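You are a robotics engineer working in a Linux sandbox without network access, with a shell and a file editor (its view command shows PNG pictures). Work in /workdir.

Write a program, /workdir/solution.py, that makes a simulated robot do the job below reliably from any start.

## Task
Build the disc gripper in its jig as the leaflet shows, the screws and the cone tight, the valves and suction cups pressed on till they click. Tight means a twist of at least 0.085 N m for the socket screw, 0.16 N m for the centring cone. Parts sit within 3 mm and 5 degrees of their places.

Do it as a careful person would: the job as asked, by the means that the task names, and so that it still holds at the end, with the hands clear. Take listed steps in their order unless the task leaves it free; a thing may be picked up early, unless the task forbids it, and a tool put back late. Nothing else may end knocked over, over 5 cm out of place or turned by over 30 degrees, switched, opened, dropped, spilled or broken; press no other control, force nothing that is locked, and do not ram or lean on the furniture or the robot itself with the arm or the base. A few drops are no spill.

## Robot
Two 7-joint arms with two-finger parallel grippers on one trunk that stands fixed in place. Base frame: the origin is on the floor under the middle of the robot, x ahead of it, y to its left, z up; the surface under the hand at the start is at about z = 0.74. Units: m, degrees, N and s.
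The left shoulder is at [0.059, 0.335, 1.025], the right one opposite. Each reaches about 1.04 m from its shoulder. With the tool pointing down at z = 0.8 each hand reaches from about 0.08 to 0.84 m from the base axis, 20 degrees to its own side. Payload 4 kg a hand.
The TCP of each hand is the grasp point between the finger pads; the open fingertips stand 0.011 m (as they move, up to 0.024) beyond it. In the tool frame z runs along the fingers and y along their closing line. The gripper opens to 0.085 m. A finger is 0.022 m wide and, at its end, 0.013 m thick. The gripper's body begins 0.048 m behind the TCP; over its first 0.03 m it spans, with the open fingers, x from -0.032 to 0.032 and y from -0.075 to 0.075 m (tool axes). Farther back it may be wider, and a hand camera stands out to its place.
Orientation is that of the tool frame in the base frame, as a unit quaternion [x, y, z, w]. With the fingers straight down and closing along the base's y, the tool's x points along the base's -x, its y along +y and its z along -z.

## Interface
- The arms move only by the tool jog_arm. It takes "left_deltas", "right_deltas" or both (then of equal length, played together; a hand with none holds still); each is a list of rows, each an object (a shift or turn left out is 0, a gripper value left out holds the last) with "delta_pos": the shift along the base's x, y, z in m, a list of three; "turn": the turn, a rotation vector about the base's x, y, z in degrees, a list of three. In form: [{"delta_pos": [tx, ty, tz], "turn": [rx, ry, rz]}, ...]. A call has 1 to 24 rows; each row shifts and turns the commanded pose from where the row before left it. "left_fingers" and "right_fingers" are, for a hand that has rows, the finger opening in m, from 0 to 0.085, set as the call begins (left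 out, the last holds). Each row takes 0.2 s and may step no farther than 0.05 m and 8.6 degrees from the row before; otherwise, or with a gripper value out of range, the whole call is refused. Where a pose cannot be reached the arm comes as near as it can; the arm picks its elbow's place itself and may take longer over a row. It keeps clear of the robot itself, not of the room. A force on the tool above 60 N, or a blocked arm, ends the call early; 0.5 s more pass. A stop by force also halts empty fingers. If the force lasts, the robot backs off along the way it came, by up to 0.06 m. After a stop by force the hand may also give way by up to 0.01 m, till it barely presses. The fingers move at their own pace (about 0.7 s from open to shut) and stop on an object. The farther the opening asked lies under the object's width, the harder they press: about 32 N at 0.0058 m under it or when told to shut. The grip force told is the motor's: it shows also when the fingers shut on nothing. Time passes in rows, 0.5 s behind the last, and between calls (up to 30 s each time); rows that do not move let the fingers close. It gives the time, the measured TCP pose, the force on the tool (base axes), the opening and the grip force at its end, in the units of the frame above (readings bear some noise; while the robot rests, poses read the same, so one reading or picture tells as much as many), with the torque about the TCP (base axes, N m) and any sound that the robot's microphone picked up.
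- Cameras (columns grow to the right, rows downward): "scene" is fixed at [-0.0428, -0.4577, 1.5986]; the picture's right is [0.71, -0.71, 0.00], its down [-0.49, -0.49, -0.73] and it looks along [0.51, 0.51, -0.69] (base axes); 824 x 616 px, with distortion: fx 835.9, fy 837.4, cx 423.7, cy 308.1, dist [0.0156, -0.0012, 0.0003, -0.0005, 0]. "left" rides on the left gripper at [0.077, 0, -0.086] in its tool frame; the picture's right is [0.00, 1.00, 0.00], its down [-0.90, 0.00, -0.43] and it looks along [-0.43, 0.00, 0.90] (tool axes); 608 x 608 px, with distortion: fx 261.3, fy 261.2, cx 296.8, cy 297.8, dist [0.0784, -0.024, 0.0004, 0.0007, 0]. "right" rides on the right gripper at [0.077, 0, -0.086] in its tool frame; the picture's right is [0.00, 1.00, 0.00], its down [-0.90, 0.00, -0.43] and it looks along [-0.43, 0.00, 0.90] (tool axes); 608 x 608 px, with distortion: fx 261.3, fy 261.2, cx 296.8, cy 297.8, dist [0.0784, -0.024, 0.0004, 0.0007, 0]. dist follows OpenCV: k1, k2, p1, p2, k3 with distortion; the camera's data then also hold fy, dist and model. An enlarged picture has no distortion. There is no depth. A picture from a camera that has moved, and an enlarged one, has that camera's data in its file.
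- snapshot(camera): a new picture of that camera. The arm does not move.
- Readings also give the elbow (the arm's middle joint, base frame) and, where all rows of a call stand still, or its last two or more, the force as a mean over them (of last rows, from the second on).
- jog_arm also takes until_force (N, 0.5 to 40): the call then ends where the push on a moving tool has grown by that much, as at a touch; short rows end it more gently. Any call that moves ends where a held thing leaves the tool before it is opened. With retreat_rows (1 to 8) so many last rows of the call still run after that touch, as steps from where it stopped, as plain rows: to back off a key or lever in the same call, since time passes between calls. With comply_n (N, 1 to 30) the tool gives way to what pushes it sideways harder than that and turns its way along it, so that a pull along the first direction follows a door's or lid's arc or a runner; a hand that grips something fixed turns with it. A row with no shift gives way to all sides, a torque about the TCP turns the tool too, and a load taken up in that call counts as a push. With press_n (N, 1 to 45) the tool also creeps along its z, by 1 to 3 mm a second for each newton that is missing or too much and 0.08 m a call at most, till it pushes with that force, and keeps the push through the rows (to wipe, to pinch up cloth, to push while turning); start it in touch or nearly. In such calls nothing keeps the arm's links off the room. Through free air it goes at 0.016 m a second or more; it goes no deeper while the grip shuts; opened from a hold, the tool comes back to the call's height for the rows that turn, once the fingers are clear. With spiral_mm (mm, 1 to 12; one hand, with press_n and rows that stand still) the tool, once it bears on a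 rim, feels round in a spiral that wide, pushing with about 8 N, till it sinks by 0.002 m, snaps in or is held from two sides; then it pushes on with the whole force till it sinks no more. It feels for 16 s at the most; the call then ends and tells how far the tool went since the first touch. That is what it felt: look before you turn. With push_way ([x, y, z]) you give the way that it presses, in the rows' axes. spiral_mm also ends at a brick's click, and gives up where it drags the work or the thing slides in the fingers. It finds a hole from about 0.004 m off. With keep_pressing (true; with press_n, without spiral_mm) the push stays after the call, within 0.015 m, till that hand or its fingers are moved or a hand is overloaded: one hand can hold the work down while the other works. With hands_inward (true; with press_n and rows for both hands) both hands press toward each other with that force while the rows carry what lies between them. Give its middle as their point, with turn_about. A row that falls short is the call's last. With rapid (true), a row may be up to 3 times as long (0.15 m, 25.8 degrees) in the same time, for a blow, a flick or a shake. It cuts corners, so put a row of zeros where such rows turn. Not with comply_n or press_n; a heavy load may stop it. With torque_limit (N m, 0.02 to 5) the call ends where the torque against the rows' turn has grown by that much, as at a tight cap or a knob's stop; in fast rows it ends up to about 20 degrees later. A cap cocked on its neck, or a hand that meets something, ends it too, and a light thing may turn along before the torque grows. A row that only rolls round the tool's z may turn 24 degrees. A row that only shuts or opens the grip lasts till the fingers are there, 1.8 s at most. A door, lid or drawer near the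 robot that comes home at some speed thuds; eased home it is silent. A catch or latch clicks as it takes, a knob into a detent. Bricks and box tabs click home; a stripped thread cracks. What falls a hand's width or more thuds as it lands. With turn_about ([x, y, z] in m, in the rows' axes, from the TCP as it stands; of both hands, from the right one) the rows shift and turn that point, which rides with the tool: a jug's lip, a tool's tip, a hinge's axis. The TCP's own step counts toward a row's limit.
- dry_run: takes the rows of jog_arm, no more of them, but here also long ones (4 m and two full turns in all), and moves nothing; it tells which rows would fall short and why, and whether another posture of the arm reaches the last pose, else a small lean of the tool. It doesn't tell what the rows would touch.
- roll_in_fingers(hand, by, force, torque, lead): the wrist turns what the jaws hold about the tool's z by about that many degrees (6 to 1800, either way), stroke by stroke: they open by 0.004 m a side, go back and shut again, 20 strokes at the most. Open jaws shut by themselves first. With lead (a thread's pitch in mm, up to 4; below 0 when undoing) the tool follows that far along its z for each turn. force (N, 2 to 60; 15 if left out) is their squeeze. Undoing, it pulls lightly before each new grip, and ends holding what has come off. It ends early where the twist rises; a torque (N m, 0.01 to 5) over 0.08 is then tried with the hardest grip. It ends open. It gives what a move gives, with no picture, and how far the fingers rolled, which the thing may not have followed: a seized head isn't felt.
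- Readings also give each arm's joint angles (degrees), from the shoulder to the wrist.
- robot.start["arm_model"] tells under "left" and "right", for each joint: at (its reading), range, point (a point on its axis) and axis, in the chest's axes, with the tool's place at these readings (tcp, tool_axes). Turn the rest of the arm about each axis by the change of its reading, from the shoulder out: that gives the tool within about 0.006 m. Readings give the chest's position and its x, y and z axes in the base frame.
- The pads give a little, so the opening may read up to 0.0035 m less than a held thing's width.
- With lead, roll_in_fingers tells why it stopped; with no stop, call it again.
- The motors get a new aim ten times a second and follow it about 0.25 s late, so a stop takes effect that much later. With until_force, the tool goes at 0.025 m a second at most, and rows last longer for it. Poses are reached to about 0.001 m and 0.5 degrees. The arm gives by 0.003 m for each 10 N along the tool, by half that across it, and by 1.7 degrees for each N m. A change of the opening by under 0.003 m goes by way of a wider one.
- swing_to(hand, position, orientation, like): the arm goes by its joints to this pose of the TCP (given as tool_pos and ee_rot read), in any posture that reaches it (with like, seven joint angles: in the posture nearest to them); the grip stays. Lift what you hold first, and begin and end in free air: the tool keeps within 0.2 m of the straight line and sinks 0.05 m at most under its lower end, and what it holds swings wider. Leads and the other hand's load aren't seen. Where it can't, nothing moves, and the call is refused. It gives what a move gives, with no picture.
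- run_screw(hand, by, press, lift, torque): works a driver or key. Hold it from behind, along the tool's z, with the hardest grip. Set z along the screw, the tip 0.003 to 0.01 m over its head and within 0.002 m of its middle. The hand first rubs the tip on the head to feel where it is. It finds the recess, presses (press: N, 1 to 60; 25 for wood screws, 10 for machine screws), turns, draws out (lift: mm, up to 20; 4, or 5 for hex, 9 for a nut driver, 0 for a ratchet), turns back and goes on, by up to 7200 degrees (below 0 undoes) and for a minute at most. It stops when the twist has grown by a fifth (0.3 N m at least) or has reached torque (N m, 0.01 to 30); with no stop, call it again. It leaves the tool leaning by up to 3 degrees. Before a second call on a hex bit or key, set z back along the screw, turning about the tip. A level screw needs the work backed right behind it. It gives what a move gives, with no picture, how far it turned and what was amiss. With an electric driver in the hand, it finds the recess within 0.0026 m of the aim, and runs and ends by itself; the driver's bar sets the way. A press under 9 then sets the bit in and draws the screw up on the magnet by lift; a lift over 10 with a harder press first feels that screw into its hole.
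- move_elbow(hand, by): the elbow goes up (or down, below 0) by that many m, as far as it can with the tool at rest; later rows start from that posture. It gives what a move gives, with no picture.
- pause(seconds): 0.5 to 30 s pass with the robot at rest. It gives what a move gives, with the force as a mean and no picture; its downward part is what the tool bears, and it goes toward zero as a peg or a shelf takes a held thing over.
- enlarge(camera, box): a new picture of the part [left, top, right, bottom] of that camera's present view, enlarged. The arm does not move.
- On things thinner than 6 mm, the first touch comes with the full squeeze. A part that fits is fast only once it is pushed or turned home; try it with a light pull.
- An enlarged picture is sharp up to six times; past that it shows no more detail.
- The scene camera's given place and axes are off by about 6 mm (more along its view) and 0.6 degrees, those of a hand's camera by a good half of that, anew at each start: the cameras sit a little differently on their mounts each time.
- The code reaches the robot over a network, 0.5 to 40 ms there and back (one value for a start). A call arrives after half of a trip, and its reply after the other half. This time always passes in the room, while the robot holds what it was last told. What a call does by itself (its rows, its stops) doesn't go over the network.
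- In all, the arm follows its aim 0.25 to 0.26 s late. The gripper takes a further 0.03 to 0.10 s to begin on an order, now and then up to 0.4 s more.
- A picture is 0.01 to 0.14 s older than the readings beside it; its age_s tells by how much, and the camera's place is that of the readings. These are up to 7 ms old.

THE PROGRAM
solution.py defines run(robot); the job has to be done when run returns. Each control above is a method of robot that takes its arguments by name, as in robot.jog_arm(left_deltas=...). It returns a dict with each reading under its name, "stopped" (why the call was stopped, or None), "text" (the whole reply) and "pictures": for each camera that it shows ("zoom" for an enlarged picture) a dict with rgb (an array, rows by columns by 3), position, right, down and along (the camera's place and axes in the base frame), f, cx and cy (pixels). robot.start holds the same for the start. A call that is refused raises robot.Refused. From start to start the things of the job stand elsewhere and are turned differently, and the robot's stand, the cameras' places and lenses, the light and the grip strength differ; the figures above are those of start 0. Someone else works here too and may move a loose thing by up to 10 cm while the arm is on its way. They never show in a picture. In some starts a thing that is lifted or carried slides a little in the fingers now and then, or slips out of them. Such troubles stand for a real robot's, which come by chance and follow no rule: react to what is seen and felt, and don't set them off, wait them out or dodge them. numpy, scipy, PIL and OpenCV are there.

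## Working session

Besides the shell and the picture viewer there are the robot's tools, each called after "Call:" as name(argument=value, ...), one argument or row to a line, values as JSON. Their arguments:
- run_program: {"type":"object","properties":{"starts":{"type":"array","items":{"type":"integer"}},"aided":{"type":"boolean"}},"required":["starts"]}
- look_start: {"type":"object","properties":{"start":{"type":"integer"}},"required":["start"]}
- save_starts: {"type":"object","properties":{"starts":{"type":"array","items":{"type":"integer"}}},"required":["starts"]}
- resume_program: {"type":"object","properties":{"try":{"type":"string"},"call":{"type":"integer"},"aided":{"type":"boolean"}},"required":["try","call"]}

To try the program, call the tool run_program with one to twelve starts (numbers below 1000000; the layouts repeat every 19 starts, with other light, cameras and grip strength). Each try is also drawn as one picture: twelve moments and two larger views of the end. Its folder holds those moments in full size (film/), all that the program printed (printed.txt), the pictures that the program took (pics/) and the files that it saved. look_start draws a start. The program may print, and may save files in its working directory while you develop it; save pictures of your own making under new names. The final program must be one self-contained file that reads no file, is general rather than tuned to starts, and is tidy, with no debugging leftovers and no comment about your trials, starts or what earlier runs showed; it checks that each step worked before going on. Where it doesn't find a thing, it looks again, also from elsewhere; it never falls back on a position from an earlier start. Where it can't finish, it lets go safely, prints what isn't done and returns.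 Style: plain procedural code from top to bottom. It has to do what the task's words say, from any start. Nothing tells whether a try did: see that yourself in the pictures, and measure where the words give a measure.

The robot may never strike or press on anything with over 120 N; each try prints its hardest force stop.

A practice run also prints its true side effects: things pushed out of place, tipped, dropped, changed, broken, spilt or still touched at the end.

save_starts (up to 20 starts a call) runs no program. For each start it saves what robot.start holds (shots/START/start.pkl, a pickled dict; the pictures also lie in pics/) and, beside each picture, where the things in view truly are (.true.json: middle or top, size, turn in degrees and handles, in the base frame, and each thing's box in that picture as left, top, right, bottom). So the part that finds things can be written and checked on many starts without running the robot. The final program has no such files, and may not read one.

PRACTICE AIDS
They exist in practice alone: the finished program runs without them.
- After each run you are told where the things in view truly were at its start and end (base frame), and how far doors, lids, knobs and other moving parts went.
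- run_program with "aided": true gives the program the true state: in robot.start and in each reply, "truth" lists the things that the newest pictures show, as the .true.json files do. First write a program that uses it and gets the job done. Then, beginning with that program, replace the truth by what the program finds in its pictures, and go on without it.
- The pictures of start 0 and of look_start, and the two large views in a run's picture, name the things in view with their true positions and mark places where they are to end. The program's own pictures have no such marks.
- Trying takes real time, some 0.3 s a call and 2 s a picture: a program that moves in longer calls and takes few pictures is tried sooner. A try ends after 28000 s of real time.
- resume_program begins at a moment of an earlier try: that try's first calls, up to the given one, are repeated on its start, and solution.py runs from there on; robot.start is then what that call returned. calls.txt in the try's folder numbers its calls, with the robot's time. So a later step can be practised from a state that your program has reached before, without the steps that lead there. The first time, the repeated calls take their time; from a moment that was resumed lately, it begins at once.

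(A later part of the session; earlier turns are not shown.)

Call:
run_program(
  starts=[105,106,107,108,109,110,111,112,113,114,115,116],
)

```text
start 105: the program ran to its end; ended at 1592 s after 586 calls; force stops 0; side effects: none; picture: runs/041_start105/film.png
truly, at the start (base frame, m): wrist block middle [0.476, 0.162, 0.765], turned -93.0 degrees; cross plate middle [0.592, -0.03, 0.759], turned 10.0 degrees; coil spring middle [0.379, 0.167, 0.751], turned 126.0 degrees; coil spring middle [0.569, 0.106, 0.751], turned 91.0 degrees; coil spring middle [0.45, -0.183, 0.751], turned 14.0 degrees; coil spring middle [0.357, -0.048, 0.751], turned -161.0 degrees; socket screw middle [0.588, -0.17, 0.775], turned -90.0 degrees; socket screw middle [0.588, -0.21, 0.775], turned -90.0 degrees; centring cone middle [0.497, -0.145, 0.764], turned 86.0 degrees; red air valve middle [0.442, 0.311, 0.752], turned -28.0 degrees; red air valve middle [0.398, 0.005, 0.752], turned -98.0 degrees; red air valve middle [0.511, 0.254, 0.752], turned 5.0 degrees; red air valve middle [0.315, 0.116, 0.752], turned 109.0 degrees; suction cup middle [0.341, -0.169, 0.751], turned -125.0 degrees; suction cup middle [0.39, 0.089, 0.751], turned -171.0 degrees; suction cup middle [0.397, -0.174, 0.751], turned -63.0 degrees
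truly, at the end (base frame, m): wrist block middle [0.468, 0.02, 0.79], turned -90.0 degrees; cross plate middle [0.468, 0.02, 0.822], turned 1.0 degrees; coil spring middle [0.415, 0.071, 0.821], turned 128.0 degrees; coil spring middle [0.52, -0.031, 0.821], turned 79.0 degrees; coil spring middle [0.52, 0.072, 0.821], turned 10.0 degrees; coil spring middle [0.416, -0.032, 0.821], turned 170.0 degrees; socket screw middle [0.468, 0.001, 0.805], turned -124.0 degrees; socket screw middle [0.468, 0.039, 0.805], turned 70.0 degrees; centring cone middle [0.468, 0.02, 0.835], turned 86.0 degrees; red air valve middle [0.5, -0.012, 0.823], turned -58.0 degrees; red air valve middle [0.436, 0.051, 0.823], turned 130.0 degrees; red air valve middle [0.499, 0.052, 0.823], turned 7.0 degrees; red air valve middle [0.436, -0.012, 0.823], turned 110.0 degrees; suction cup middle [0.52, 0.073, 0.844], turned -122.0 degrees; suction cup middle [0.521, -0.032, 0.844], turned -167.0 degrees; suction cup middle [0.416, -0.033, 0.844], turned -63.0 degrees

start 106: the program ran to its end; ended at 1672 s after 618 calls; force stops 0; side effects: none; picture: runs/041_start106/film.png
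truly, at the start (base frame, m): wrist block middle [0.543, -0.012, 0.765], turned 108.0 degrees; cross plate middle [0.559, 0.445, 0.759], turned 102.0 degrees; coil spring middle [0.403, -0.26, 0.751], turned 105.0 degrees; coil spring middle [0.492, -0.139, 0.751], turned 97.0 degrees; coil spring middle [0.658, -0.06, 0.751], turned 139.0 degrees; coil spring middle [0.633, 0.032, 0.751], turned -78.0 degrees; socket screw middle [0.588, -0.12, 0.775], turned -90.0 degrees; socket screw middle [0.588, -0.16, 0.775], turned -90.0 degrees; centring cone middle [0.606, 0.137, 0.764], turned 41.0 degrees; red air valve middle [0.473, 0.308, 0.752], turned -136.0 degrees; red air valve middle [0.437, 0.174, 0.752], turned -130.0 degrees; red air valve middle [0.367, 0.012, 0.752], turned -169.0 degrees; red air valve middle [0.563, 0.206, 0.752], turned 9.0 degrees; suction cup middle [0.337, 0.2, 0.751], turned -77.0 degrees; suction cup middle [0.356, -0.085, 0.751], turned -54.0 degrees; suction cup middle [0.412, -0.139, 0.751], turned 36.0 degrees
truly, at the end (base frame, m): wrist block middle [0.468, 0.07, 0.79], turned 90.0 degrees; cross plate middle [0.468, 0.07, 0.822], turned 0.0 degrees; coil spring middle [0.416, 0.018, 0.821], turned 127.0 degrees; coil spring middle [0.52, 0.019, 0.821], turned 99.0 degrees; coil spring middle [0.52, 0.122, 0.821], turned 142.0 degrees; coil spring middle [0.416, 0.122, 0.821], turned -100.0 degrees; socket screw middle [0.468, 0.089, 0.805], turned -82.0 degrees; socket screw middle [0.468, 0.051, 0.805], turned -109.0 degrees; centring cone middle [0.468, 0.07, 0.835], turned 56.0 degrees; red air valve middle [0.5, 0.038, 0.823], turned -167.0 degrees; red air valve middle [0.5, 0.102, 0.823], turned -42.0 degrees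; red air valve middle [0.436, 0.102, 0.823], turned -169.0 degrees; red air valve middle [0.436, 0.038, 0.823], turned 9.0 degrees; suction cup middle [0.416, 0.017, 0.844], turned -79.0 degrees; suction cup middle [0.52, 0.123, 0.844], turned -54.0 degrees; suction cup middle [0.521, 0.018, 0.844], turned 33.0 degrees
Trying again, as the plate has slipped from the fingers.
Trying again, as the key has shifted in the fingers.
Trying again, as the key has shifted in the fingers.
Trying again, as the spring is not where it was.

start 107: the program ran to its end; ended at 1905 s after 725 calls; force stops 0; side effects: none; picture: runs/041_start107/film.png
truly, at the start (base frame, m): wrist block middle [0.581, 0.166, 0.765], turned -4.0 degrees; cross plate middle [0.711, 0.418, 0.759], turned 88.0 degrees; coil spring middle [0.557, -0.293, 0.751], turned -178.0 degrees; coil spring middle [0.523, -0.042, 0.751], turned -100.0 degrees; coil spring middle [0.432, -0.25, 0.751], turned -104.0 degrees; coil spring middle [0.553, -0.395, 0.751], turned 111.0 degrees; socket screw middle [0.688, -0.17, 0.775], turned -90.0 degrees; socket screw middle [0.688, -0.21, 0.775], turned -90.0 degrees; centring cone middle [0.518, 0.398, 0.764], turned 176.0 degrees; red air valve middle [0.687, 0.285, 0.752], turned 31.0 degrees; red air valve middle [0.691, 0.039, 0.752], turned -104.0 degrees; red air valve middle [0.495, 0.188, 0.752], turned -127.0 degrees; red air valve middle [0.634, 0.061, 0.752], turned 42.0 degrees; suction cup middle [0.678, 0.102, 0.751], turned 54.0 degrees; suction cup middle [0.459, -0.08, 0.751], turned 59.0 degrees; suction cup middle [0.487, 0.092, 0.751], turned 61.0 degrees
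truly, at the end (base frame, m): wrist block middle [0.568, 0.02, 0.79], turned -90.0 degrees; cross plate middle [0.568, 0.02, 0.822], turned 0.0 degrees; coil spring middle [0.516, -0.032, 0.821], turned -146.0 degrees; coil spring middle [0.516, 0.072, 0.821], turned 172.0 degrees; coil spring middle [0.62, 0.071, 0.821], turned -100.0 degrees; coil spring middle [0.62, -0.032, 0.821], turned 113.0 degrees; socket screw middle [0.568, 0.039, 0.805], turned 70.0 degrees; socket screw middle [0.568, 0.001, 0.805], turned -119.0 degrees; centring cone middle [0.568, 0.02, 0.835], turned 176.0 degrees; red air valve middle [0.536, -0.012, 0.823], turned -135.0 degrees; red air valve middle [0.536, 0.052, 0.823], turned 106.0 degrees; red air valve middle [0.6, -0.012, 0.823], turned -141.0 degrees; red air valve middle [0.6, 0.052, 0.823], turned -35.0 degrees; suction cup middle [0.62, -0.033, 0.844], turned 119.0 degrees; suction cup middle [0.621, 0.072, 0.844], turned 59.0 degrees; suction cup middle [0.516, 0.072, 0.844], turned -134.0 degrees
Trying again, as the valve has slipped from the fingers.
Trying again, as the key has shifted in the fingers.
Trying again, as the key has shifted in the fingers.
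Trying again, as the key finds no recess.
Trying again, as the key needs a fresh grip.
Trying again, as the plate is not seen.

start 108: the program ran to its end; ended at 1766 s after 660 calls; force stops 0; side effects: none; picture: runs/041_start108/film.png
truly, at the start (base frame, m): wrist block middle [0.647, 0.063, 0.765], turned -29.0 degrees; cross plate middle [0.705, 0.329, 0.759], turned 142.0 degrees; coil spring middle [0.56, -0.285, 0.751], turned 117.0 degrees; coil spring middle [0.669, -0.027, 0.751], turned -102.0 degrees; coil spring middle [0.491, 0.089, 0.751], turned -161.0 degrees; coil spring middle [0.624, -0.383, 0.751], turned 80.0 degrees; socket screw middle [0.688, -0.17, 0.775], turned -90.0 degrees; socket screw middle [0.688, -0.21, 0.775], turned -90.0 degrees; centring cone middle [0.496, -0.099, 0.764], turned -168.0 degrees; red air valve middle [0.416, 0.206, 0.752], turned -108.0 degrees; red air valve middle [0.528, 0.118, 0.752], turned -95.0 degrees; red air valve middle [0.53, 0.267, 0.752], turned 174.0 degrees; red air valve middle [0.457, 0.008, 0.752], turned 84.0 degrees; suction cup middle [0.628, -0.102, 0.751], turned -122.0 degrees; suction cup middle [0.712, -0.091, 0.751], turned 31.0 degrees; suction cup middle [0.505, -0.168, 0.751], turned 45.0 degrees
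truly, at the end (base frame, m): wrist block middle [0.568, 0.02, 0.79], turned -91.0 degrees; cross plate middle [0.568, 0.02, 0.822], turned 89.0 degrees; coil spring middle [0.621, 0.071, 0.821], turned -32.0 degrees; coil spring middle [0.62, -0.032, 0.821], turned -170.0 degrees; coil spring middle [0.516, -0.031, 0.821], turned 82.0 degrees; coil spring middle [0.517, 0.073, 0.821], turned 80.0 degrees; socket screw middle [0.568, 0.039, 0.805], turned 34.0 degrees; socket screw middle [0.568, 0.001, 0.805], turned -95.0 degrees; centring cone middle [0.568, 0.02, 0.835], turned -168.0 degrees; red air valve middle [0.537, 0.052, 0.823], turned -108.0 degrees; red air valve middle [0.599, -0.012, 0.823], turned -37.0 degrees; red air valve middle [0.6, 0.052, 0.823], turned 175.0 degrees; red air valve middle [0.536, -0.011, 0.823], turned 98.0 degrees; suction cup middle [0.516, 0.073, 0.844], turned 112.0 degrees; suction cup middle [0.515, -0.031, 0.844], turned 29.0 degrees; suction cup middle [0.621, 0.072, 0.844], turned 45.0 degrees
Trying again, as the plate has slipped from the fingers.
Trying again, as the spring is not where it was.
Trying again, as the key needs a fresh grip.
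Trying again, as the key has shifted in the fingers.
Trying again, as the key has shifted in the fingers.
Trying again, as the key has shifted in the fingers.
Trying again, as the key has shifted in the fingers.
Trying again, as the key needs a fresh grip.

start 109: the program ran to its end; ended at 1921 s after 718 calls; force stops 0; side effects: none; picture: runs/041_start109/film.png
truly, at the start (base frame, m): wrist block middle [0.373, 0.036, 0.765], turned -178.0 degrees; cross plate middle [0.561, 0.185, 0.759], turned -15.0 degrees; coil spring middle [0.414, -0.478, 0.751], turned 75.0 degrees; coil spring middle [0.536, -0.075, 0.751], turned -63.0 degrees; coil spring middle [0.418, -0.388, 0.751], turned -145.0 degrees; coil spring middle [0.474, -0.444, 0.751], turned -32.0 degrees; socket screw middle [0.588, -0.27, 0.775], turned -90.0 degrees; socket screw middle [0.588, -0.31, 0.775], turned -90.0 degrees; centring cone middle [0.39, 0.226, 0.764], turned -78.0 degrees; red air valve middle [0.448, 0.061, 0.752], turned 106.0 degrees; red air valve middle [0.448, 0.226, 0.752], turned 161.0 degrees; red air valve middle [0.534, -0.162, 0.752], turned -29.0 degrees; red air valve middle [0.545, -0.03, 0.752], turned 47.0 degrees; suction cup middle [0.621, -0.106, 0.751], turned -97.0 degrees; suction cup middle [0.601, 0.059, 0.751], turned -102.0 degrees; suction cup middle [0.501, -0.003, 0.751], turned -119.0 degrees
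truly, at the end (base frame, m): wrist block middle [0.468, -0.08, 0.79], turned -91.0 degrees; cross plate middle [0.468, -0.08, 0.822], turned -91.0 degrees; coil spring middle [0.415, -0.131, 0.821], turned 126.0 degrees; coil spring middle [0.52, -0.028, 0.821], turned -55.0 degrees; coil spring middle [0.519, -0.132, 0.821], turned -146.0 degrees; coil spring middle [0.416, -0.027, 0.821], turned -18.0 degrees; socket screw middle [0.468, -0.061, 0.805], turned 55.0 degrees; centring cone middle [0.468, -0.08, 0.835], turned -94.0 degrees; red air valve middle [0.436, -0.048, 0.823], turned -123.0 degrees; red air valve middle [0.5, -0.048, 0.823], turned 162.0 degrees; red air valve middle [0.499, -0.112, 0.823], turned -34.0 degrees; red air valve middle [0.436, -0.111, 0.823], turned 34.0 degrees; suction cup middle [0.415, -0.131, 0.844], turned -98.0 degrees; suction cup middle [0.519, -0.133, 0.844], turned -101.0 degrees; suction cup middle [0.416, -0.027, 0.844], turned -135.0 degrees; suction cup middle [0.521, -0.028, 0.844], turned 59.0 degrees
Trying again, as the screw stands askew.

start 110: the program ran to its end; ended at 1535 s after 552 calls; force stops 0; side effects: none; picture: runs/041_start110/film.png
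truly, at the start (base frame, m): wrist block middle [0.465, -0.112, 0.765], turned -146.0 degrees; cross plate middle [0.51, 0.237, 0.759], turned 58.0 degrees; coil spring middle [0.444, -0.298, 0.751], turned 110.0 degrees; coil spring middle [0.705, -0.211, 0.751], turned 41.0 degrees; coil spring middle [0.417, -0.213, 0.751], turned 151.0 degrees; coil spring middle [0.541, -0.462, 0.751], turned 148.0 degrees; socket screw middle [0.638, -0.22, 0.775], turned -90.0 degrees; socket screw middle [0.638, -0.26, 0.775], turned -90.0 degrees; centring cone middle [0.696, 0.048, 0.764], turned 7.0 degrees; red air valve middle [0.411, 0.106, 0.752], turned -153.0 degrees; red air valve middle [0.365, 0.272, 0.752], turned 6.0 degrees; red air valve middle [0.399, 0.389, 0.752], turned 51.0 degrees; red air valve middle [0.44, -0.033, 0.752], turned 10.0 degrees; suction cup middle [0.556, -0.234, 0.751], turned -26.0 degrees; suction cup middle [0.587, -0.163, 0.751], turned -156.0 degrees; suction cup middle [0.56, -0.417, 0.751], turned -17.0 degrees
truly, at the end (base frame, m): wrist block middle [0.518, -0.029, 0.79], turned -90.0 degrees; cross plate middle [0.518, -0.029, 0.822], turned -1.0 degrees; coil spring middle [0.466, -0.081, 0.821], turned 138.0 degrees; coil spring middle [0.57, -0.082, 0.821], turned 10.0 degrees; coil spring middle [0.571, 0.022, 0.821], turned 142.0 degrees; coil spring middle [0.467, 0.023, 0.821], turned -153.0 degrees; socket screw middle [0.518, -0.01, 0.805], turned 55.0 degrees; socket screw middle [0.518, -0.048, 0.805], turned -123.0 degrees; centring cone middle [0.518, -0.029, 0.835], turned -113.0 degrees; red air valve middle [0.55, 0.002, 0.823], turned -140.0 degrees; red air valve middle [0.486, -0.061, 0.823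], turned 4.0 degrees; red air valve middle [0.487, 0.003, 0.823], turned 6.0 degrees; red air valve middle [0.55, -0.062, 0.823], turned -15.0 degrees; suction cup middle [0.571, 0.022, 0.844], turned -30.0 degrees; suction cup middle [0.57, -0.082, 0.844], turned -153.0 degrees; suction cup middle [0.466, 0.023, 0.844], turned -17.0 degrees

start 111: the program ran to its end; ended at 1644 s after 580 calls; force stops 0; side effects: none; picture: runs/041_start111/film.png
truly, at the start (base frame, m): wrist block middle [0.629, 0.179, 0.765], turned -174.0 degrees; cross plate middle [0.78, 0.321, 0.759], turned -85.0 degrees; coil spring middle [0.657, 0.123, 0.751], turned -124.0 degrees; coil spring middle [0.717, -0.071, 0.751], turned 53.0 degrees; coil spring middle [0.786, -0.041, 0.751], turned 56.0 degrees; coil spring middle [0.593, -0.26, 0.751], turned 166.0 degrees; socket screw middle [0.738, -0.17, 0.775], turned -90.0 degrees; socket screw middle [0.738, -0.21, 0.775], turned -90.0 degrees; centring cone middle [0.642, 0.282, 0.764], turned -11.0 degrees; red air valve middle [0.52, 0.522, 0.752], turned 158.0 degrees; red air valve middle [0.65, 0.44, 0.752], turned 155.0 degrees; red air valve middle [0.717, 0.062, 0.752], turned -82.0 degrees; red air valve middle [0.604, 0.401, 0.752], turned -154.0 degrees; suction cup middle [0.729, 0.186, 0.751], turned -20.0 degrees; suction cup middle [0.667, 0.078, 0.751], turned 110.0 degrees; suction cup middle [0.602, -0.111, 0.751], turned 95.0 degrees
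truly, at the end (base frame, m): wrist block middle [0.618, 0.021, 0.79], turned -90.0 degrees; cross plate middle [0.618, 0.021, 0.822], turned -90.0 degrees; coil spring middle [0.67, 0.072, 0.821], turned -141.0 degrees; coil spring middle [0.566, 0.073, 0.821], turned -100.0 degrees; coil spring middle [0.565, -0.031, 0.821], turned -141.0 degrees; coil spring middle [0.67, -0.031, 0.821], turned 168.0 degrees; socket screw middle [0.618, 0.04, 0.805], turned 73.0 degrees; socket screw middle [0.618, 0.002, 0.805], turned -138.0 degrees; centring cone middle [0.618, 0.021, 0.835], turned -12.0 degrees; red air valve middle [0.65, 0.052, 0.823], turned 159.0 degrees; red air valve middle [0.586, -0.011, 0.823], turned 154.0 degrees; red air valve middle [0.586, 0.052, 0.823], turned -99.0 degrees; red air valve middle [0.65, -0.011, 0.823], turned -155.0 degrees; suction cup middle [0.565, -0.032, 0.844], turned -21.0 degrees; suction cup middle [0.67, 0.073, 0.844], turned -68.0 degrees; suction cup middle [0.566, 0.073, 0.844], turned 94.0 degrees

start 112: the program ran to its end; ended at 2766 s after 1008 calls; force stops 0; side effects: none; picture: runs/041_start112/film.png
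truly, at the start (base frame, m): wrist block middle [0.392, 0.156, 0.765], turned -16.0 degrees; cross plate middle [0.535, 0.246, 0.759], turned -173.0 degrees; coil spring middle [0.402, 0.063, 0.751], turned -14.0 degrees; coil spring middle [0.469, -0.281, 0.751], turned 125.0 degrees; coil spring middle [0.471, -0.125, 0.751], turned 175.0 degrees; coil spring middle [0.585, -0.116, 0.751], turned 178.0 degrees; socket screw middle [0.638, -0.17, 0.775], turned -90.0 degrees; socket screw middle [0.638, -0.21, 0.775], turned -90.0 degrees; centring cone middle [0.481, 0.432, 0.764], turned 179.0 degrees; red air valve middle [0.636, 0.39, 0.752], turned -124.0 degrees; red air valve middle [0.563, 0.096, 0.752], turned 44.0 degrees; red air valve middle [0.612, 0.0, 0.752], turned -135.0 degrees; red air valve middle [0.642, 0.151, 0.752], turned 22.0 degrees; suction cup middle [0.5, 0.122, 0.751], turned -11.0 degrees; suction cup middle [0.418, -0.257, 0.751], turned 171.0 degrees; suction cup middle [0.467, -0.08, 0.751], turned 152.0 degrees
truly, at the end (base frame, m): wrist block middle [0.52, 0.022, 0.794], turned -90.0 degrees; cross plate middle [0.522, 0.025, 0.826], turned -180.0 degrees; coil spring middle [0.574, 0.078, 0.816], turned 36.0 degrees; coil spring middle [0.575, -0.026, 0.826], turned 128.0 degrees; coil spring middle [0.469, 0.077, 0.825], turned -134.0 degrees; coil spring middle [0.471, -0.027, 0.835], turned -122.0 degrees; socket screw middle [0.521, 0.005, 0.811], turned 76.0 degrees; socket screw middle [0.521, 0.042, 0.808], turned 71.0 degrees; centring cone middle [0.523, 0.027, 0.838], turned 179.0 degrees; red air valve middle [0.491, -0.006, 0.832], turned -125.0 degrees; red air valve middle [0.554, -0.006, 0.827],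 turned 29.0 degrees; red air valve middle [0.554, 0.057, 0.821], turned -145.0 degrees; red air valve middle [0.49, 0.057, 0.826], turned 8.0 degrees; suction cup middle [0.5, 0.122, 0.751], turned -11.0 degrees; suction cup middle [0.431, -0.167, 0.751], turned 91.0 degrees; suction cup middle [0.467, -0.08, 0.751], turned 152.0 degrees
Trying again, as the block has slipped from the fingers.
Trying again, as the plate has slipped from the fingers.
Trying again, as the plate is not seen.
Trying again, as the plate is not seen.
Trying again, as the plate is not seen.
Trying again, as the plate is not seen.
Trying again, as the plate is not seen.
Trying again, as the plate is not seen.
Trying again, as the plate is not seen.
Trying again, as the plate is not seen.
Trying again, as the plate is not seen.
Trying again, as the plate is not seen.
Trying again, as the plate is not seen.
Trying again, as the cup has slipped from the fingers.
Trying again, as the plate is not seen.
Trying again, as the plate is not seen.
Trying again, as the plate is not seen.
Trying again, as the cup has slipped from the fingers.
Trying again, as the plate is not seen.
Trying again, as the plate is not seen.
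Trying again, as the plate is not seen.
Trying again, as the plate is not seen.
Stopped, as a step keeps failing. Still to do: press the cups on.

start 113: the program ran to its end; ended at 1671 s after 606 calls; force stops 0; side effects: none; picture: runs/041_start113/film.png
truly, at the start (base frame, m): wrist block middle [0.428, -0.073, 0.765], turned -49.0 degrees; cross plate middle [0.524, 0.525, 0.759], turned -129.0 degrees; coil spring middle [0.405, -0.276, 0.751], turned -41.0 degrees; coil spring middle [0.417, 0.118, 0.751], turned -149.0 degrees; coil spring middle [0.558, -0.295, 0.751], turned 4.0 degrees; coil spring middle [0.532, -0.115, 0.751], turned -105.0 degrees; socket screw middle [0.638, -0.12, 0.775], turned -90.0 degrees; socket screw middle [0.638, -0.16, 0.775], turned -90.0 degrees; centring cone middle [0.488, 0.278, 0.764], turned 88.0 degrees; red air valve middle [0.58, 0.351, 0.752], turned -2.0 degrees; red air valve middle [0.432, 0.237, 0.752], turned 157.0 degrees; red air valve middle [0.592, 0.28, 0.752], turned -132.0 degrees; red air valve middle [0.657, 0.161, 0.752], turned -28.0 degrees; suction cup middle [0.608, -0.04, 0.751], turned 139.0 degrees; suction cup middle [0.433, -0.235, 0.751], turned 83.0 degrees; suction cup middle [0.513, -0.189, 0.751], turned 6.0 degrees
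truly, at the end (base frame, m): wrist block middle [0.518, 0.07, 0.79], turned -90.0 degrees; cross plate middle [0.518, 0.07, 0.822], turned -180.0 degrees; coil spring middle [0.57, 0.018, 0.821], turned 8.0 degrees; coil spring middle [0.466, 0.122, 0.821], turned -146.0 degrees; coil spring middle [0.467, 0.018, 0.821], turned -147.0 degrees; coil spring middle [0.57, 0.123, 0.821], turned -102.0 degrees; socket screw middle [0.518, 0.051, 0.805], turned -113.0 degrees; socket screw middle [0.518, 0.089, 0.805], turned -109.0 degrees; centring cone middle [0.518, 0.07, 0.835], turned 87.0 degrees; red air valve middle [0.486, 0.102, 0.823], turned -32.0 degrees; red air valve middle [0.55, 0.039, 0.823], turned 157.0 degrees; red air valve middle [0.55, 0.102, 0.823], turned 36.0 degrees; red air valve middle [0.486, 0.038, 0.823], turned -29.0 degrees; suction cup middle [0.466, 0.123, 0.844], turned -157.0 degrees; suction cup middle [0.57, 0.123, 0.844], turned 87.0 degrees; suction cup middle [0.571, 0.018, 0.844], turned 3.0 degrees

start 114: the program ran to its end; ended at 2311 s after 874 calls; force stops 0; side effects: none; picture: runs/041_start114/film.png
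truly, at the start (base frame, m): wrist block middle [0.47, 0.121, 0.765], turned -127.0 degrees; cross plate middle [0.603, 0.335, 0.759], turned -65.0 degrees; coil spring middle [0.561, -0.187, 0.751], turned -10.0 degrees; coil spring middle [0.35, -0.256, 0.751], turned -157.0 degrees; coil spring middle [0.601, -0.078, 0.751], turned 79.0 degrees; coil spring middle [0.649, -0.153, 0.751], turned -12.0 degrees; socket screw middle [0.588, -0.17, 0.775], turned -90.0 degrees; socket screw middle [0.588, -0.21, 0.775], turned -90.0 degrees; centring cone middle [0.421, 0.384, 0.764], turned 123.0 degrees; red air valve middle [0.547, 0.186, 0.752], turned 161.0 degrees; red air valve middle [0.389, 0.22, 0.752], turned 163.0 degrees; red air valve middle [0.372, 0.478, 0.752], turned -36.0 degrees; red air valve middle [0.58, -0.005, 0.752], turned -48.0 degrees; suction cup middle [0.593, 0.196, 0.751], turned -33.0 degrees; suction cup middle [0.651, -0.09, 0.751], turned 74.0 degrees; suction cup middle [0.62, 0.037, 0.751], turned 99.0 degrees
truly, at the end (base frame, m): wrist block middle [0.468, 0.02, 0.79], turned -90.0 degrees; cross plate middle [0.468, 0.02, 0.822], turned -179.0 degrees; coil spring middle [0.519, 0.072, 0.821], turned 158.0 degrees; coil spring middle [0.417, -0.033, 0.821], turned -145.0 degrees; coil spring middle [0.52, -0.031, 0.821], turned 49.0 degrees; coil spring middle [0.416, 0.071, 0.821], turned 153.0 degrees; socket screw middle [0.468, 0.039, 0.805], turned -113.0 degrees; socket screw middle [0.468, 0.001, 0.805], turned -106.0 degrees; centring cone middle [0.468, 0.02, 0.835], turned 33.0 degrees; red air valve middle [0.436, -0.012, 0.823], turned 23.0 degrees; red air valve middle [0.436, 0.051, 0.823], turned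 136.0 degrees; red air valve middle [0.499, 0.052, 0.823], turned -33.0 degrees; red air valve middle [0.5, -0.012, 0.823], turned 134.0 degrees; suction cup middle [0.415, 0.072, 0.844], turned -32.0 degrees; suction cup middle [0.416, -0.033, 0.844], turned 104.0 degrees; suction cup middle [0.521, -0.032, 0.844], turned 98.0 degrees
Trying again, as the plate has slipped from the fingers.
Trying again, as the plate has slipped from the fingers.
Trying again, as the plate has slipped from the fingers.
Trying again, as the plate has shifted in the fingers.
Trying again, as the key has shifted in the fingers.
Trying again, as the key has shifted in the fingers.
Trying again, as the key has shifted in the fingers.
Trying again, as the key needs a fresh grip.
Trying again, as the key has shifted in the fingers.
Trying again, as the cone has slipped from the fingers.
Trying again, as the cone has shifted in the fingers.
Trying again, as the valve has slipped from the fingers.
Trying again, as the spring has slipped from the fingers.
Trying again, as the spring has slipped from the fingers.
Trying again, as the spring has slipped from the fingers.

start 115: the program ran to its end; ended at 1684 s after 615 calls; force stops 0; side effects: none; picture: runs/041_start115/film.png
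truly, at the start (base frame, m): wrist block middle [0.541, 0.095, 0.765], turned -26.0 degrees; cross plate middle [0.559, 0.342, 0.759], turned -81.0 degrees; coil spring middle [0.652, -0.447, 0.751], turned -53.0 degrees; coil spring middle [0.523, -0.369, 0.751], turned -37.0 degrees; coil spring middle [0.611, -0.133, 0.751], turned -3.0 degrees; coil spring middle [0.523, -0.15, 0.751], turned 147.0 degrees; socket screw middle [0.688, -0.22, 0.775], turned -90.0 degrees; socket screw middle [0.688, -0.26, 0.775], turned -90.0 degrees; centring cone middle [0.715, 0.002, 0.764], turned 151.0 degrees; red air valve middle [0.463, 0.057, 0.752], turned 48.0 degrees; red air valve middle [0.45, 0.11, 0.752], turned -50.0 degrees; red air valve middle [0.611, 0.043, 0.752], turned -166.0 degrees; red air valve middle [0.686, 0.07, 0.752], turned 94.0 degrees; suction cup middle [0.591, -0.192, 0.751], turned -81.0 degrees; suction cup middle [0.471, -0.153, 0.751], turned 91.0 degrees; suction cup middle [0.656, -0.079, 0.751], turned 69.0 degrees
truly, at the end (base frame, m): wrist block middle [0.568, -0.03, 0.79], turned -91.0 degrees; cross plate middle [0.568, -0.03, 0.822], turned 179.0 degrees; coil spring middle [0.62, -0.082, 0.821], turned -54.0 degrees; coil spring middle [0.622, 0.021, 0.821], turned -35.0 degrees; coil spring middle [0.516, -0.081, 0.821], turned -102.0 degrees; coil spring middle [0.517, 0.023, 0.821], turned 159.0 degrees; socket screw middle [0.568, -0.011, 0.805], turned 75.0 degrees; socket screw middle [0.568, -0.049, 0.805], turned -74.0 degrees; centring cone middle [0.568, -0.03, 0.835], turned 114.0 degrees; red air valve middle [0.537, 0.003, 0.823], turned 32.0 degrees; red air valve middle [0.6, -0.062, 0.823], turned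 -53.0 degrees; red air valve middle [0.601, 0.001, 0.823], turned -175.0 degrees; red air valve middle [0.536, -0.061, 0.823], turned 93.0 degrees; suction cup middle [0.62, -0.083, 0.844], turned -82.0 degrees; suction cup middle [0.515, -0.081, 0.844], turned 106.0 degrees; suction cup middle [0.621, 0.022, 0.844], turned -119.0 degrees
Trying again, as the valve has slipped from the fingers.
Trying again, as the left arm was stopped: stopped in row 1 (left hand): the held thing left the tool; the commanded pose is now the measured one.
Trying again, as the key has shifted in the fingers.
Trying again, as the key has shifted in the fingers.
Trying again, as the cone is not where it was.

start 116: the program ran to its end; ended at 1600 s after 573 calls; force stops 0; side effects: none; picture: runs/041_start116/film.png
truly, at the start (base frame, m): wrist block middle [0.379, 0.034, 0.765], turned 84.0 degrees; cross plate middle [0.471, 0.168, 0.759], turned 1.0 degrees; coil spring middle [0.342, -0.072, 0.751], turned -77.0 degrees; coil spring middle [0.626, -0.078, 0.751], turned -41.0 degrees; coil spring middle [0.587, -0.197, 0.751], turned 79.0 degrees; coil spring middle [0.44, -0.533, 0.751], turned -53.0 degrees; socket screw middle [0.588, -0.32, 0.775], turned -90.0 degrees; socket screw middle [0.588, -0.36, 0.775], turned -90.0 degrees; centring cone middle [0.351, -0.211, 0.764], turned -59.0 degrees; red air valve middle [0.532, -0.033, 0.752], turned 64.0 degrees; red air valve middle [0.368, 0.279, 0.752], turned -144.0 degrees; red air valve middle [0.516, -0.09, 0.752], turned -133.0 degrees; red air valve middle [0.445, -0.005, 0.752], turned 37.0 degrees; suction cup middle [0.444, -0.244, 0.751], turned 89.0 degrees; suction cup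 middle [0.39, -0.401, 0.751], turned -94.0 degrees; suction cup middle [0.607, -0.143, 0.751], turned 139.0 degrees
truly, at the end (base frame, m): wrist block middle [0.468, -0.13, 0.79], turned 89.0 degrees; cross plate middle [0.468, -0.13, 0.822], turned 0.0 degrees; coil spring middle [0.52, -0.079, 0.821], turned -79.0 degrees; coil spring middle [0.416, -0.078, 0.821], turned -40.0 degrees; coil spring middle [0.52, -0.182, 0.821], turned 71.0 degrees; coil spring middle [0.416, -0.182, 0.821], turned -51.0 degrees; socket screw middle [0.468, -0.111, 0.805], turned 58.0 degrees; centring cone middle [0.468, -0.13, 0.835], turned -120.0 degrees; red air valve middle [0.436, -0.098, 0.823], turned 156.0 degrees; red air valve middle [0.5, -0.162, 0.823], turned -145.0 degrees; red air valve middle [0.5, -0.099, 0.823], turned 80.0 degrees; red air valve middle [0.436, -0.162, 0.823], turned 37.0 degrees; suction cup middle [0.416, -0.078, 0.844], turned 105.0 degrees; suction cup middle [0.52, -0.183, 0.844], turned -93.0 degrees; suction cup middle [0.416, -0.182, 0.844], turned 140.0 degrees; suction cup middle [0.521, -0.078, 0.844], turned -117.0 degrees
```

View /workdir/runs/041_start112/film.png

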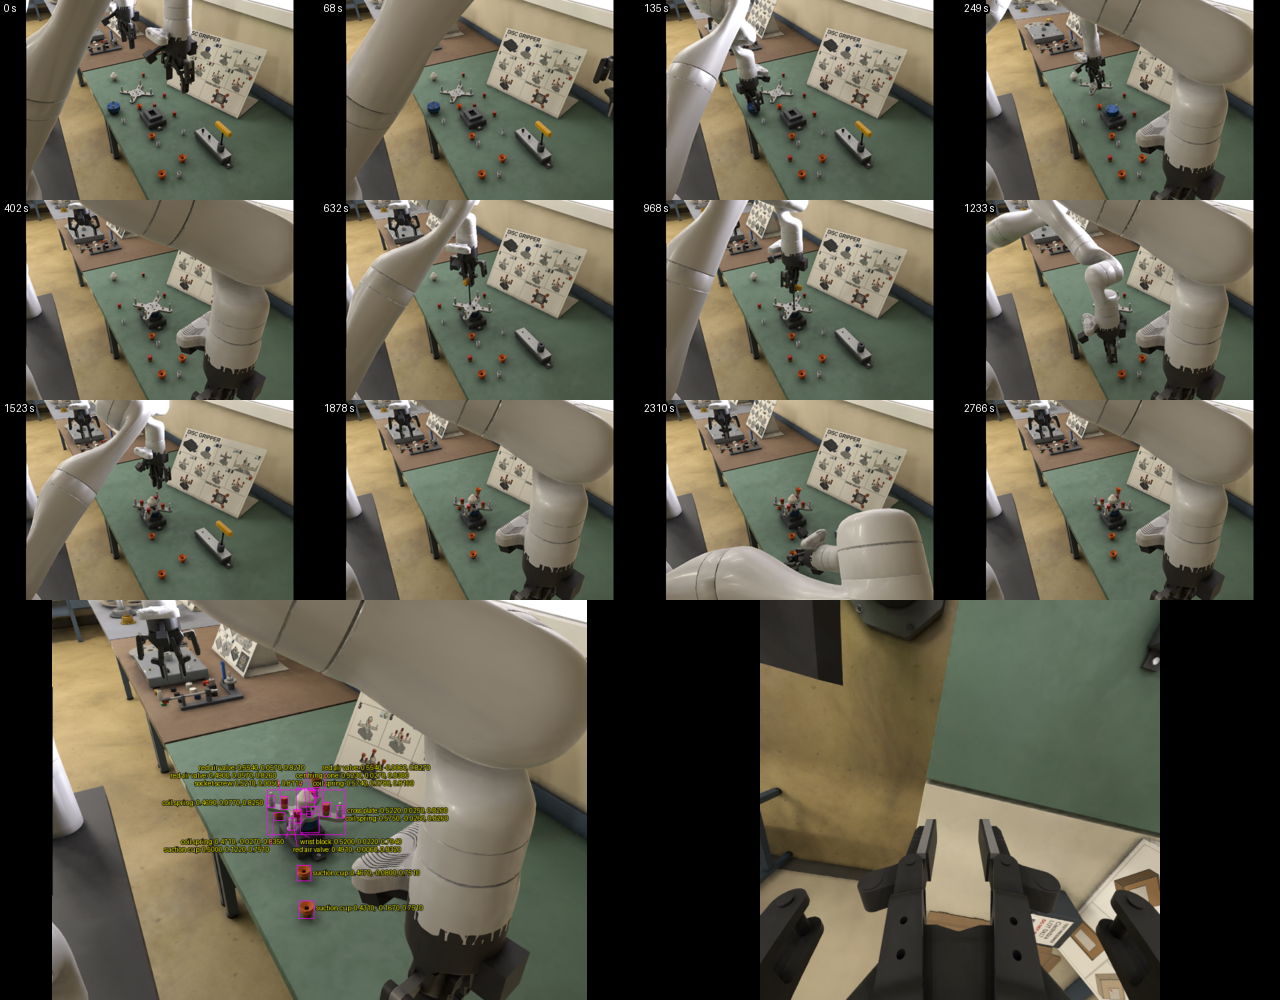

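```bash
cd /workdir; ls runs/041_start112 | head; ls runs/041_start112/pics | wc -l; head -150 runs/041_start112/calls.txt | cut -c1-220
```

```text
calls.txt
film
film.png
pics
printed.txt
solution.py
458
1 3.0 s jog_arm
2 4.6 s jog_arm
3 4.6 s enlarge
4 8.1 s jog_arm
5 9.7 s jog_arm
6 9.7 s enlarge
7 13.9 s jog_arm
8 13.9 s enlarge
9 17.7 s jog_arm
10 17.7 s enlarge
11 21.0 s jog_arm
12 21.0 s enlarge
13 24.9 s jog_arm
14 25.0 s enlarge
15 30.8 s jog_arm
16 30.8 s enlarge
17 41.6 s jog_arm
18 41.6 s enlarge
19 47.3 s jog_arm
20 51.1 s jog_arm
21 51.1 s enlarge
22 60.3 s jog_arm
23 60.4 s enlarge
24 65.1 s jog_arm
25 65.1 s enlarge
26 68.4 s jog_arm
27 68.4 s enlarge
28 72.7 s jog_arm
29 76.5 s jog_arm
30 76.6 s enlarge
31 88.6 s jog_arm
32 88.6 s enlarge
33 89.8 s jog_arm
34 92.2 s jog_arm
35 94.7 s jog_arm
36 95.5 s jog_arm
37 97.4 s jog_arm
38 99.3 s jog_arm
39 104.6 s jog_arm
40 108.3 s jog_arm
41 110.0 s jog_arm
42 111.8 s jog_arm
43 117.2 s jog_arm
44 121.2 s jog_arm
45 121.2 s enlarge
46 121.7 s enlarge
47 128.5 s jog_arm
48 128.6 s enlarge
49 131.0 s jog_arm
50 133.4 s jog_arm
51 135.3 s jog_arm
52 137.3 s jog_arm
53 139.3 s jog_arm
54 144.0 s jog_arm
55 145.1 s jog_arm
56 148.5 s swing_to
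57 153.4 s jog_arm
58 153.4 s enlarge
59 153.9 s enlarge
60 187.8 s jog_arm
61 192.9 s jog_arm
62 193.0 s enlarge
63 195.4 s jog_arm
64 197.7 s jog_arm
65 199.7 s jog_arm
66 201.6 s jog_arm
67 205.2 s jog_arm
68 205.3 s enlarge
69 208.3 s enlarge
70 217.2 s jog_arm
71 220.9 s jog_arm
72 222.7 s jog_arm
73 224.4 s jog_arm
74 224.4 s enlarge
75 231.3 s jog_arm
76 232.0 s jog_arm
77 235.3 s jog_arm
78 235.3 s enlarge
79 239.4 s jog_arm
80 241.8 s jog_arm
81 244.4 s jog_arm
82 245.2 s jog_arm
83 246.9 s jog_arm
84 248.8 s jog_arm
85 252.7 s jog_arm
86 252.7 s enlarge
87 258.1 s enlarge
88 261.8 s jog_arm
89 263.7 s jog_arm
90 265.6 s jog_arm
91 271.1 s jog_arm
92 271.8 s jog_arm
93 271.9 s enlarge
94 274.2 s jog_arm
95 274.2 s enlarge
96 276.8 s jog_arm
97 276.8 s enlarge
98 279.1 s jog_arm
99 279.1 s enlarge
100 283.6 s jog_arm
101 287.6 s jog_arm
102 287.6 s enlarge
103 291.8 s jog_arm
104 296.0 s jog_arm
105 296.0 s enlarge
106 304.9 s jog_arm
107 305.6 s jog_arm
108 305.6 s enlarge
109 305.9 s enlarge
110 317.4 s jog_arm
111 321.9 s jog_arm
112 321.9 s enlarge
113 322.9 s jog_arm
114 325.2 s jog_arm
115 327.3 s jog_arm
116 328.0 s jog_arm
117 330.0 s jog_arm
118 331.9 s jog_arm
119 337.1 s jog_arm
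120 340.7 s jog_arm
121 342.6 s jog_arm
122 344.3 s jog_arm
123 349.6 s jog_arm
124 353.5 s jog_arm
125 353.6 s enlarge
126 353.8 s enlarge
127 359.5 s jog_arm
128 359.5 s enlarge
129 362.5 s jog_arm
130 364.8 s jog_arm
131 367.4 s jog_arm
132 368.2 s jog_arm
133 369.9 s jog_arm
134 371.8 s jog_arm
135 378.1 s jog_arm
136 380.1 s jog_arm
137 380.2 s enlarge
138 384.0 s enlarge
139 387.4 s jog_arm
140 390.8 s jog_arm
141 392.9 s jog_arm
142 394.6 s jog_arm
143 394.7 s enlarge
144 401.7 s jog_arm
145 405.5 s jog_arm
146 405.6 s enlarge
147 406.5 s jog_arm
148 408.8 s jog_arm
149 410.7 s jog_arm
150 411.4 s jog_arm
```

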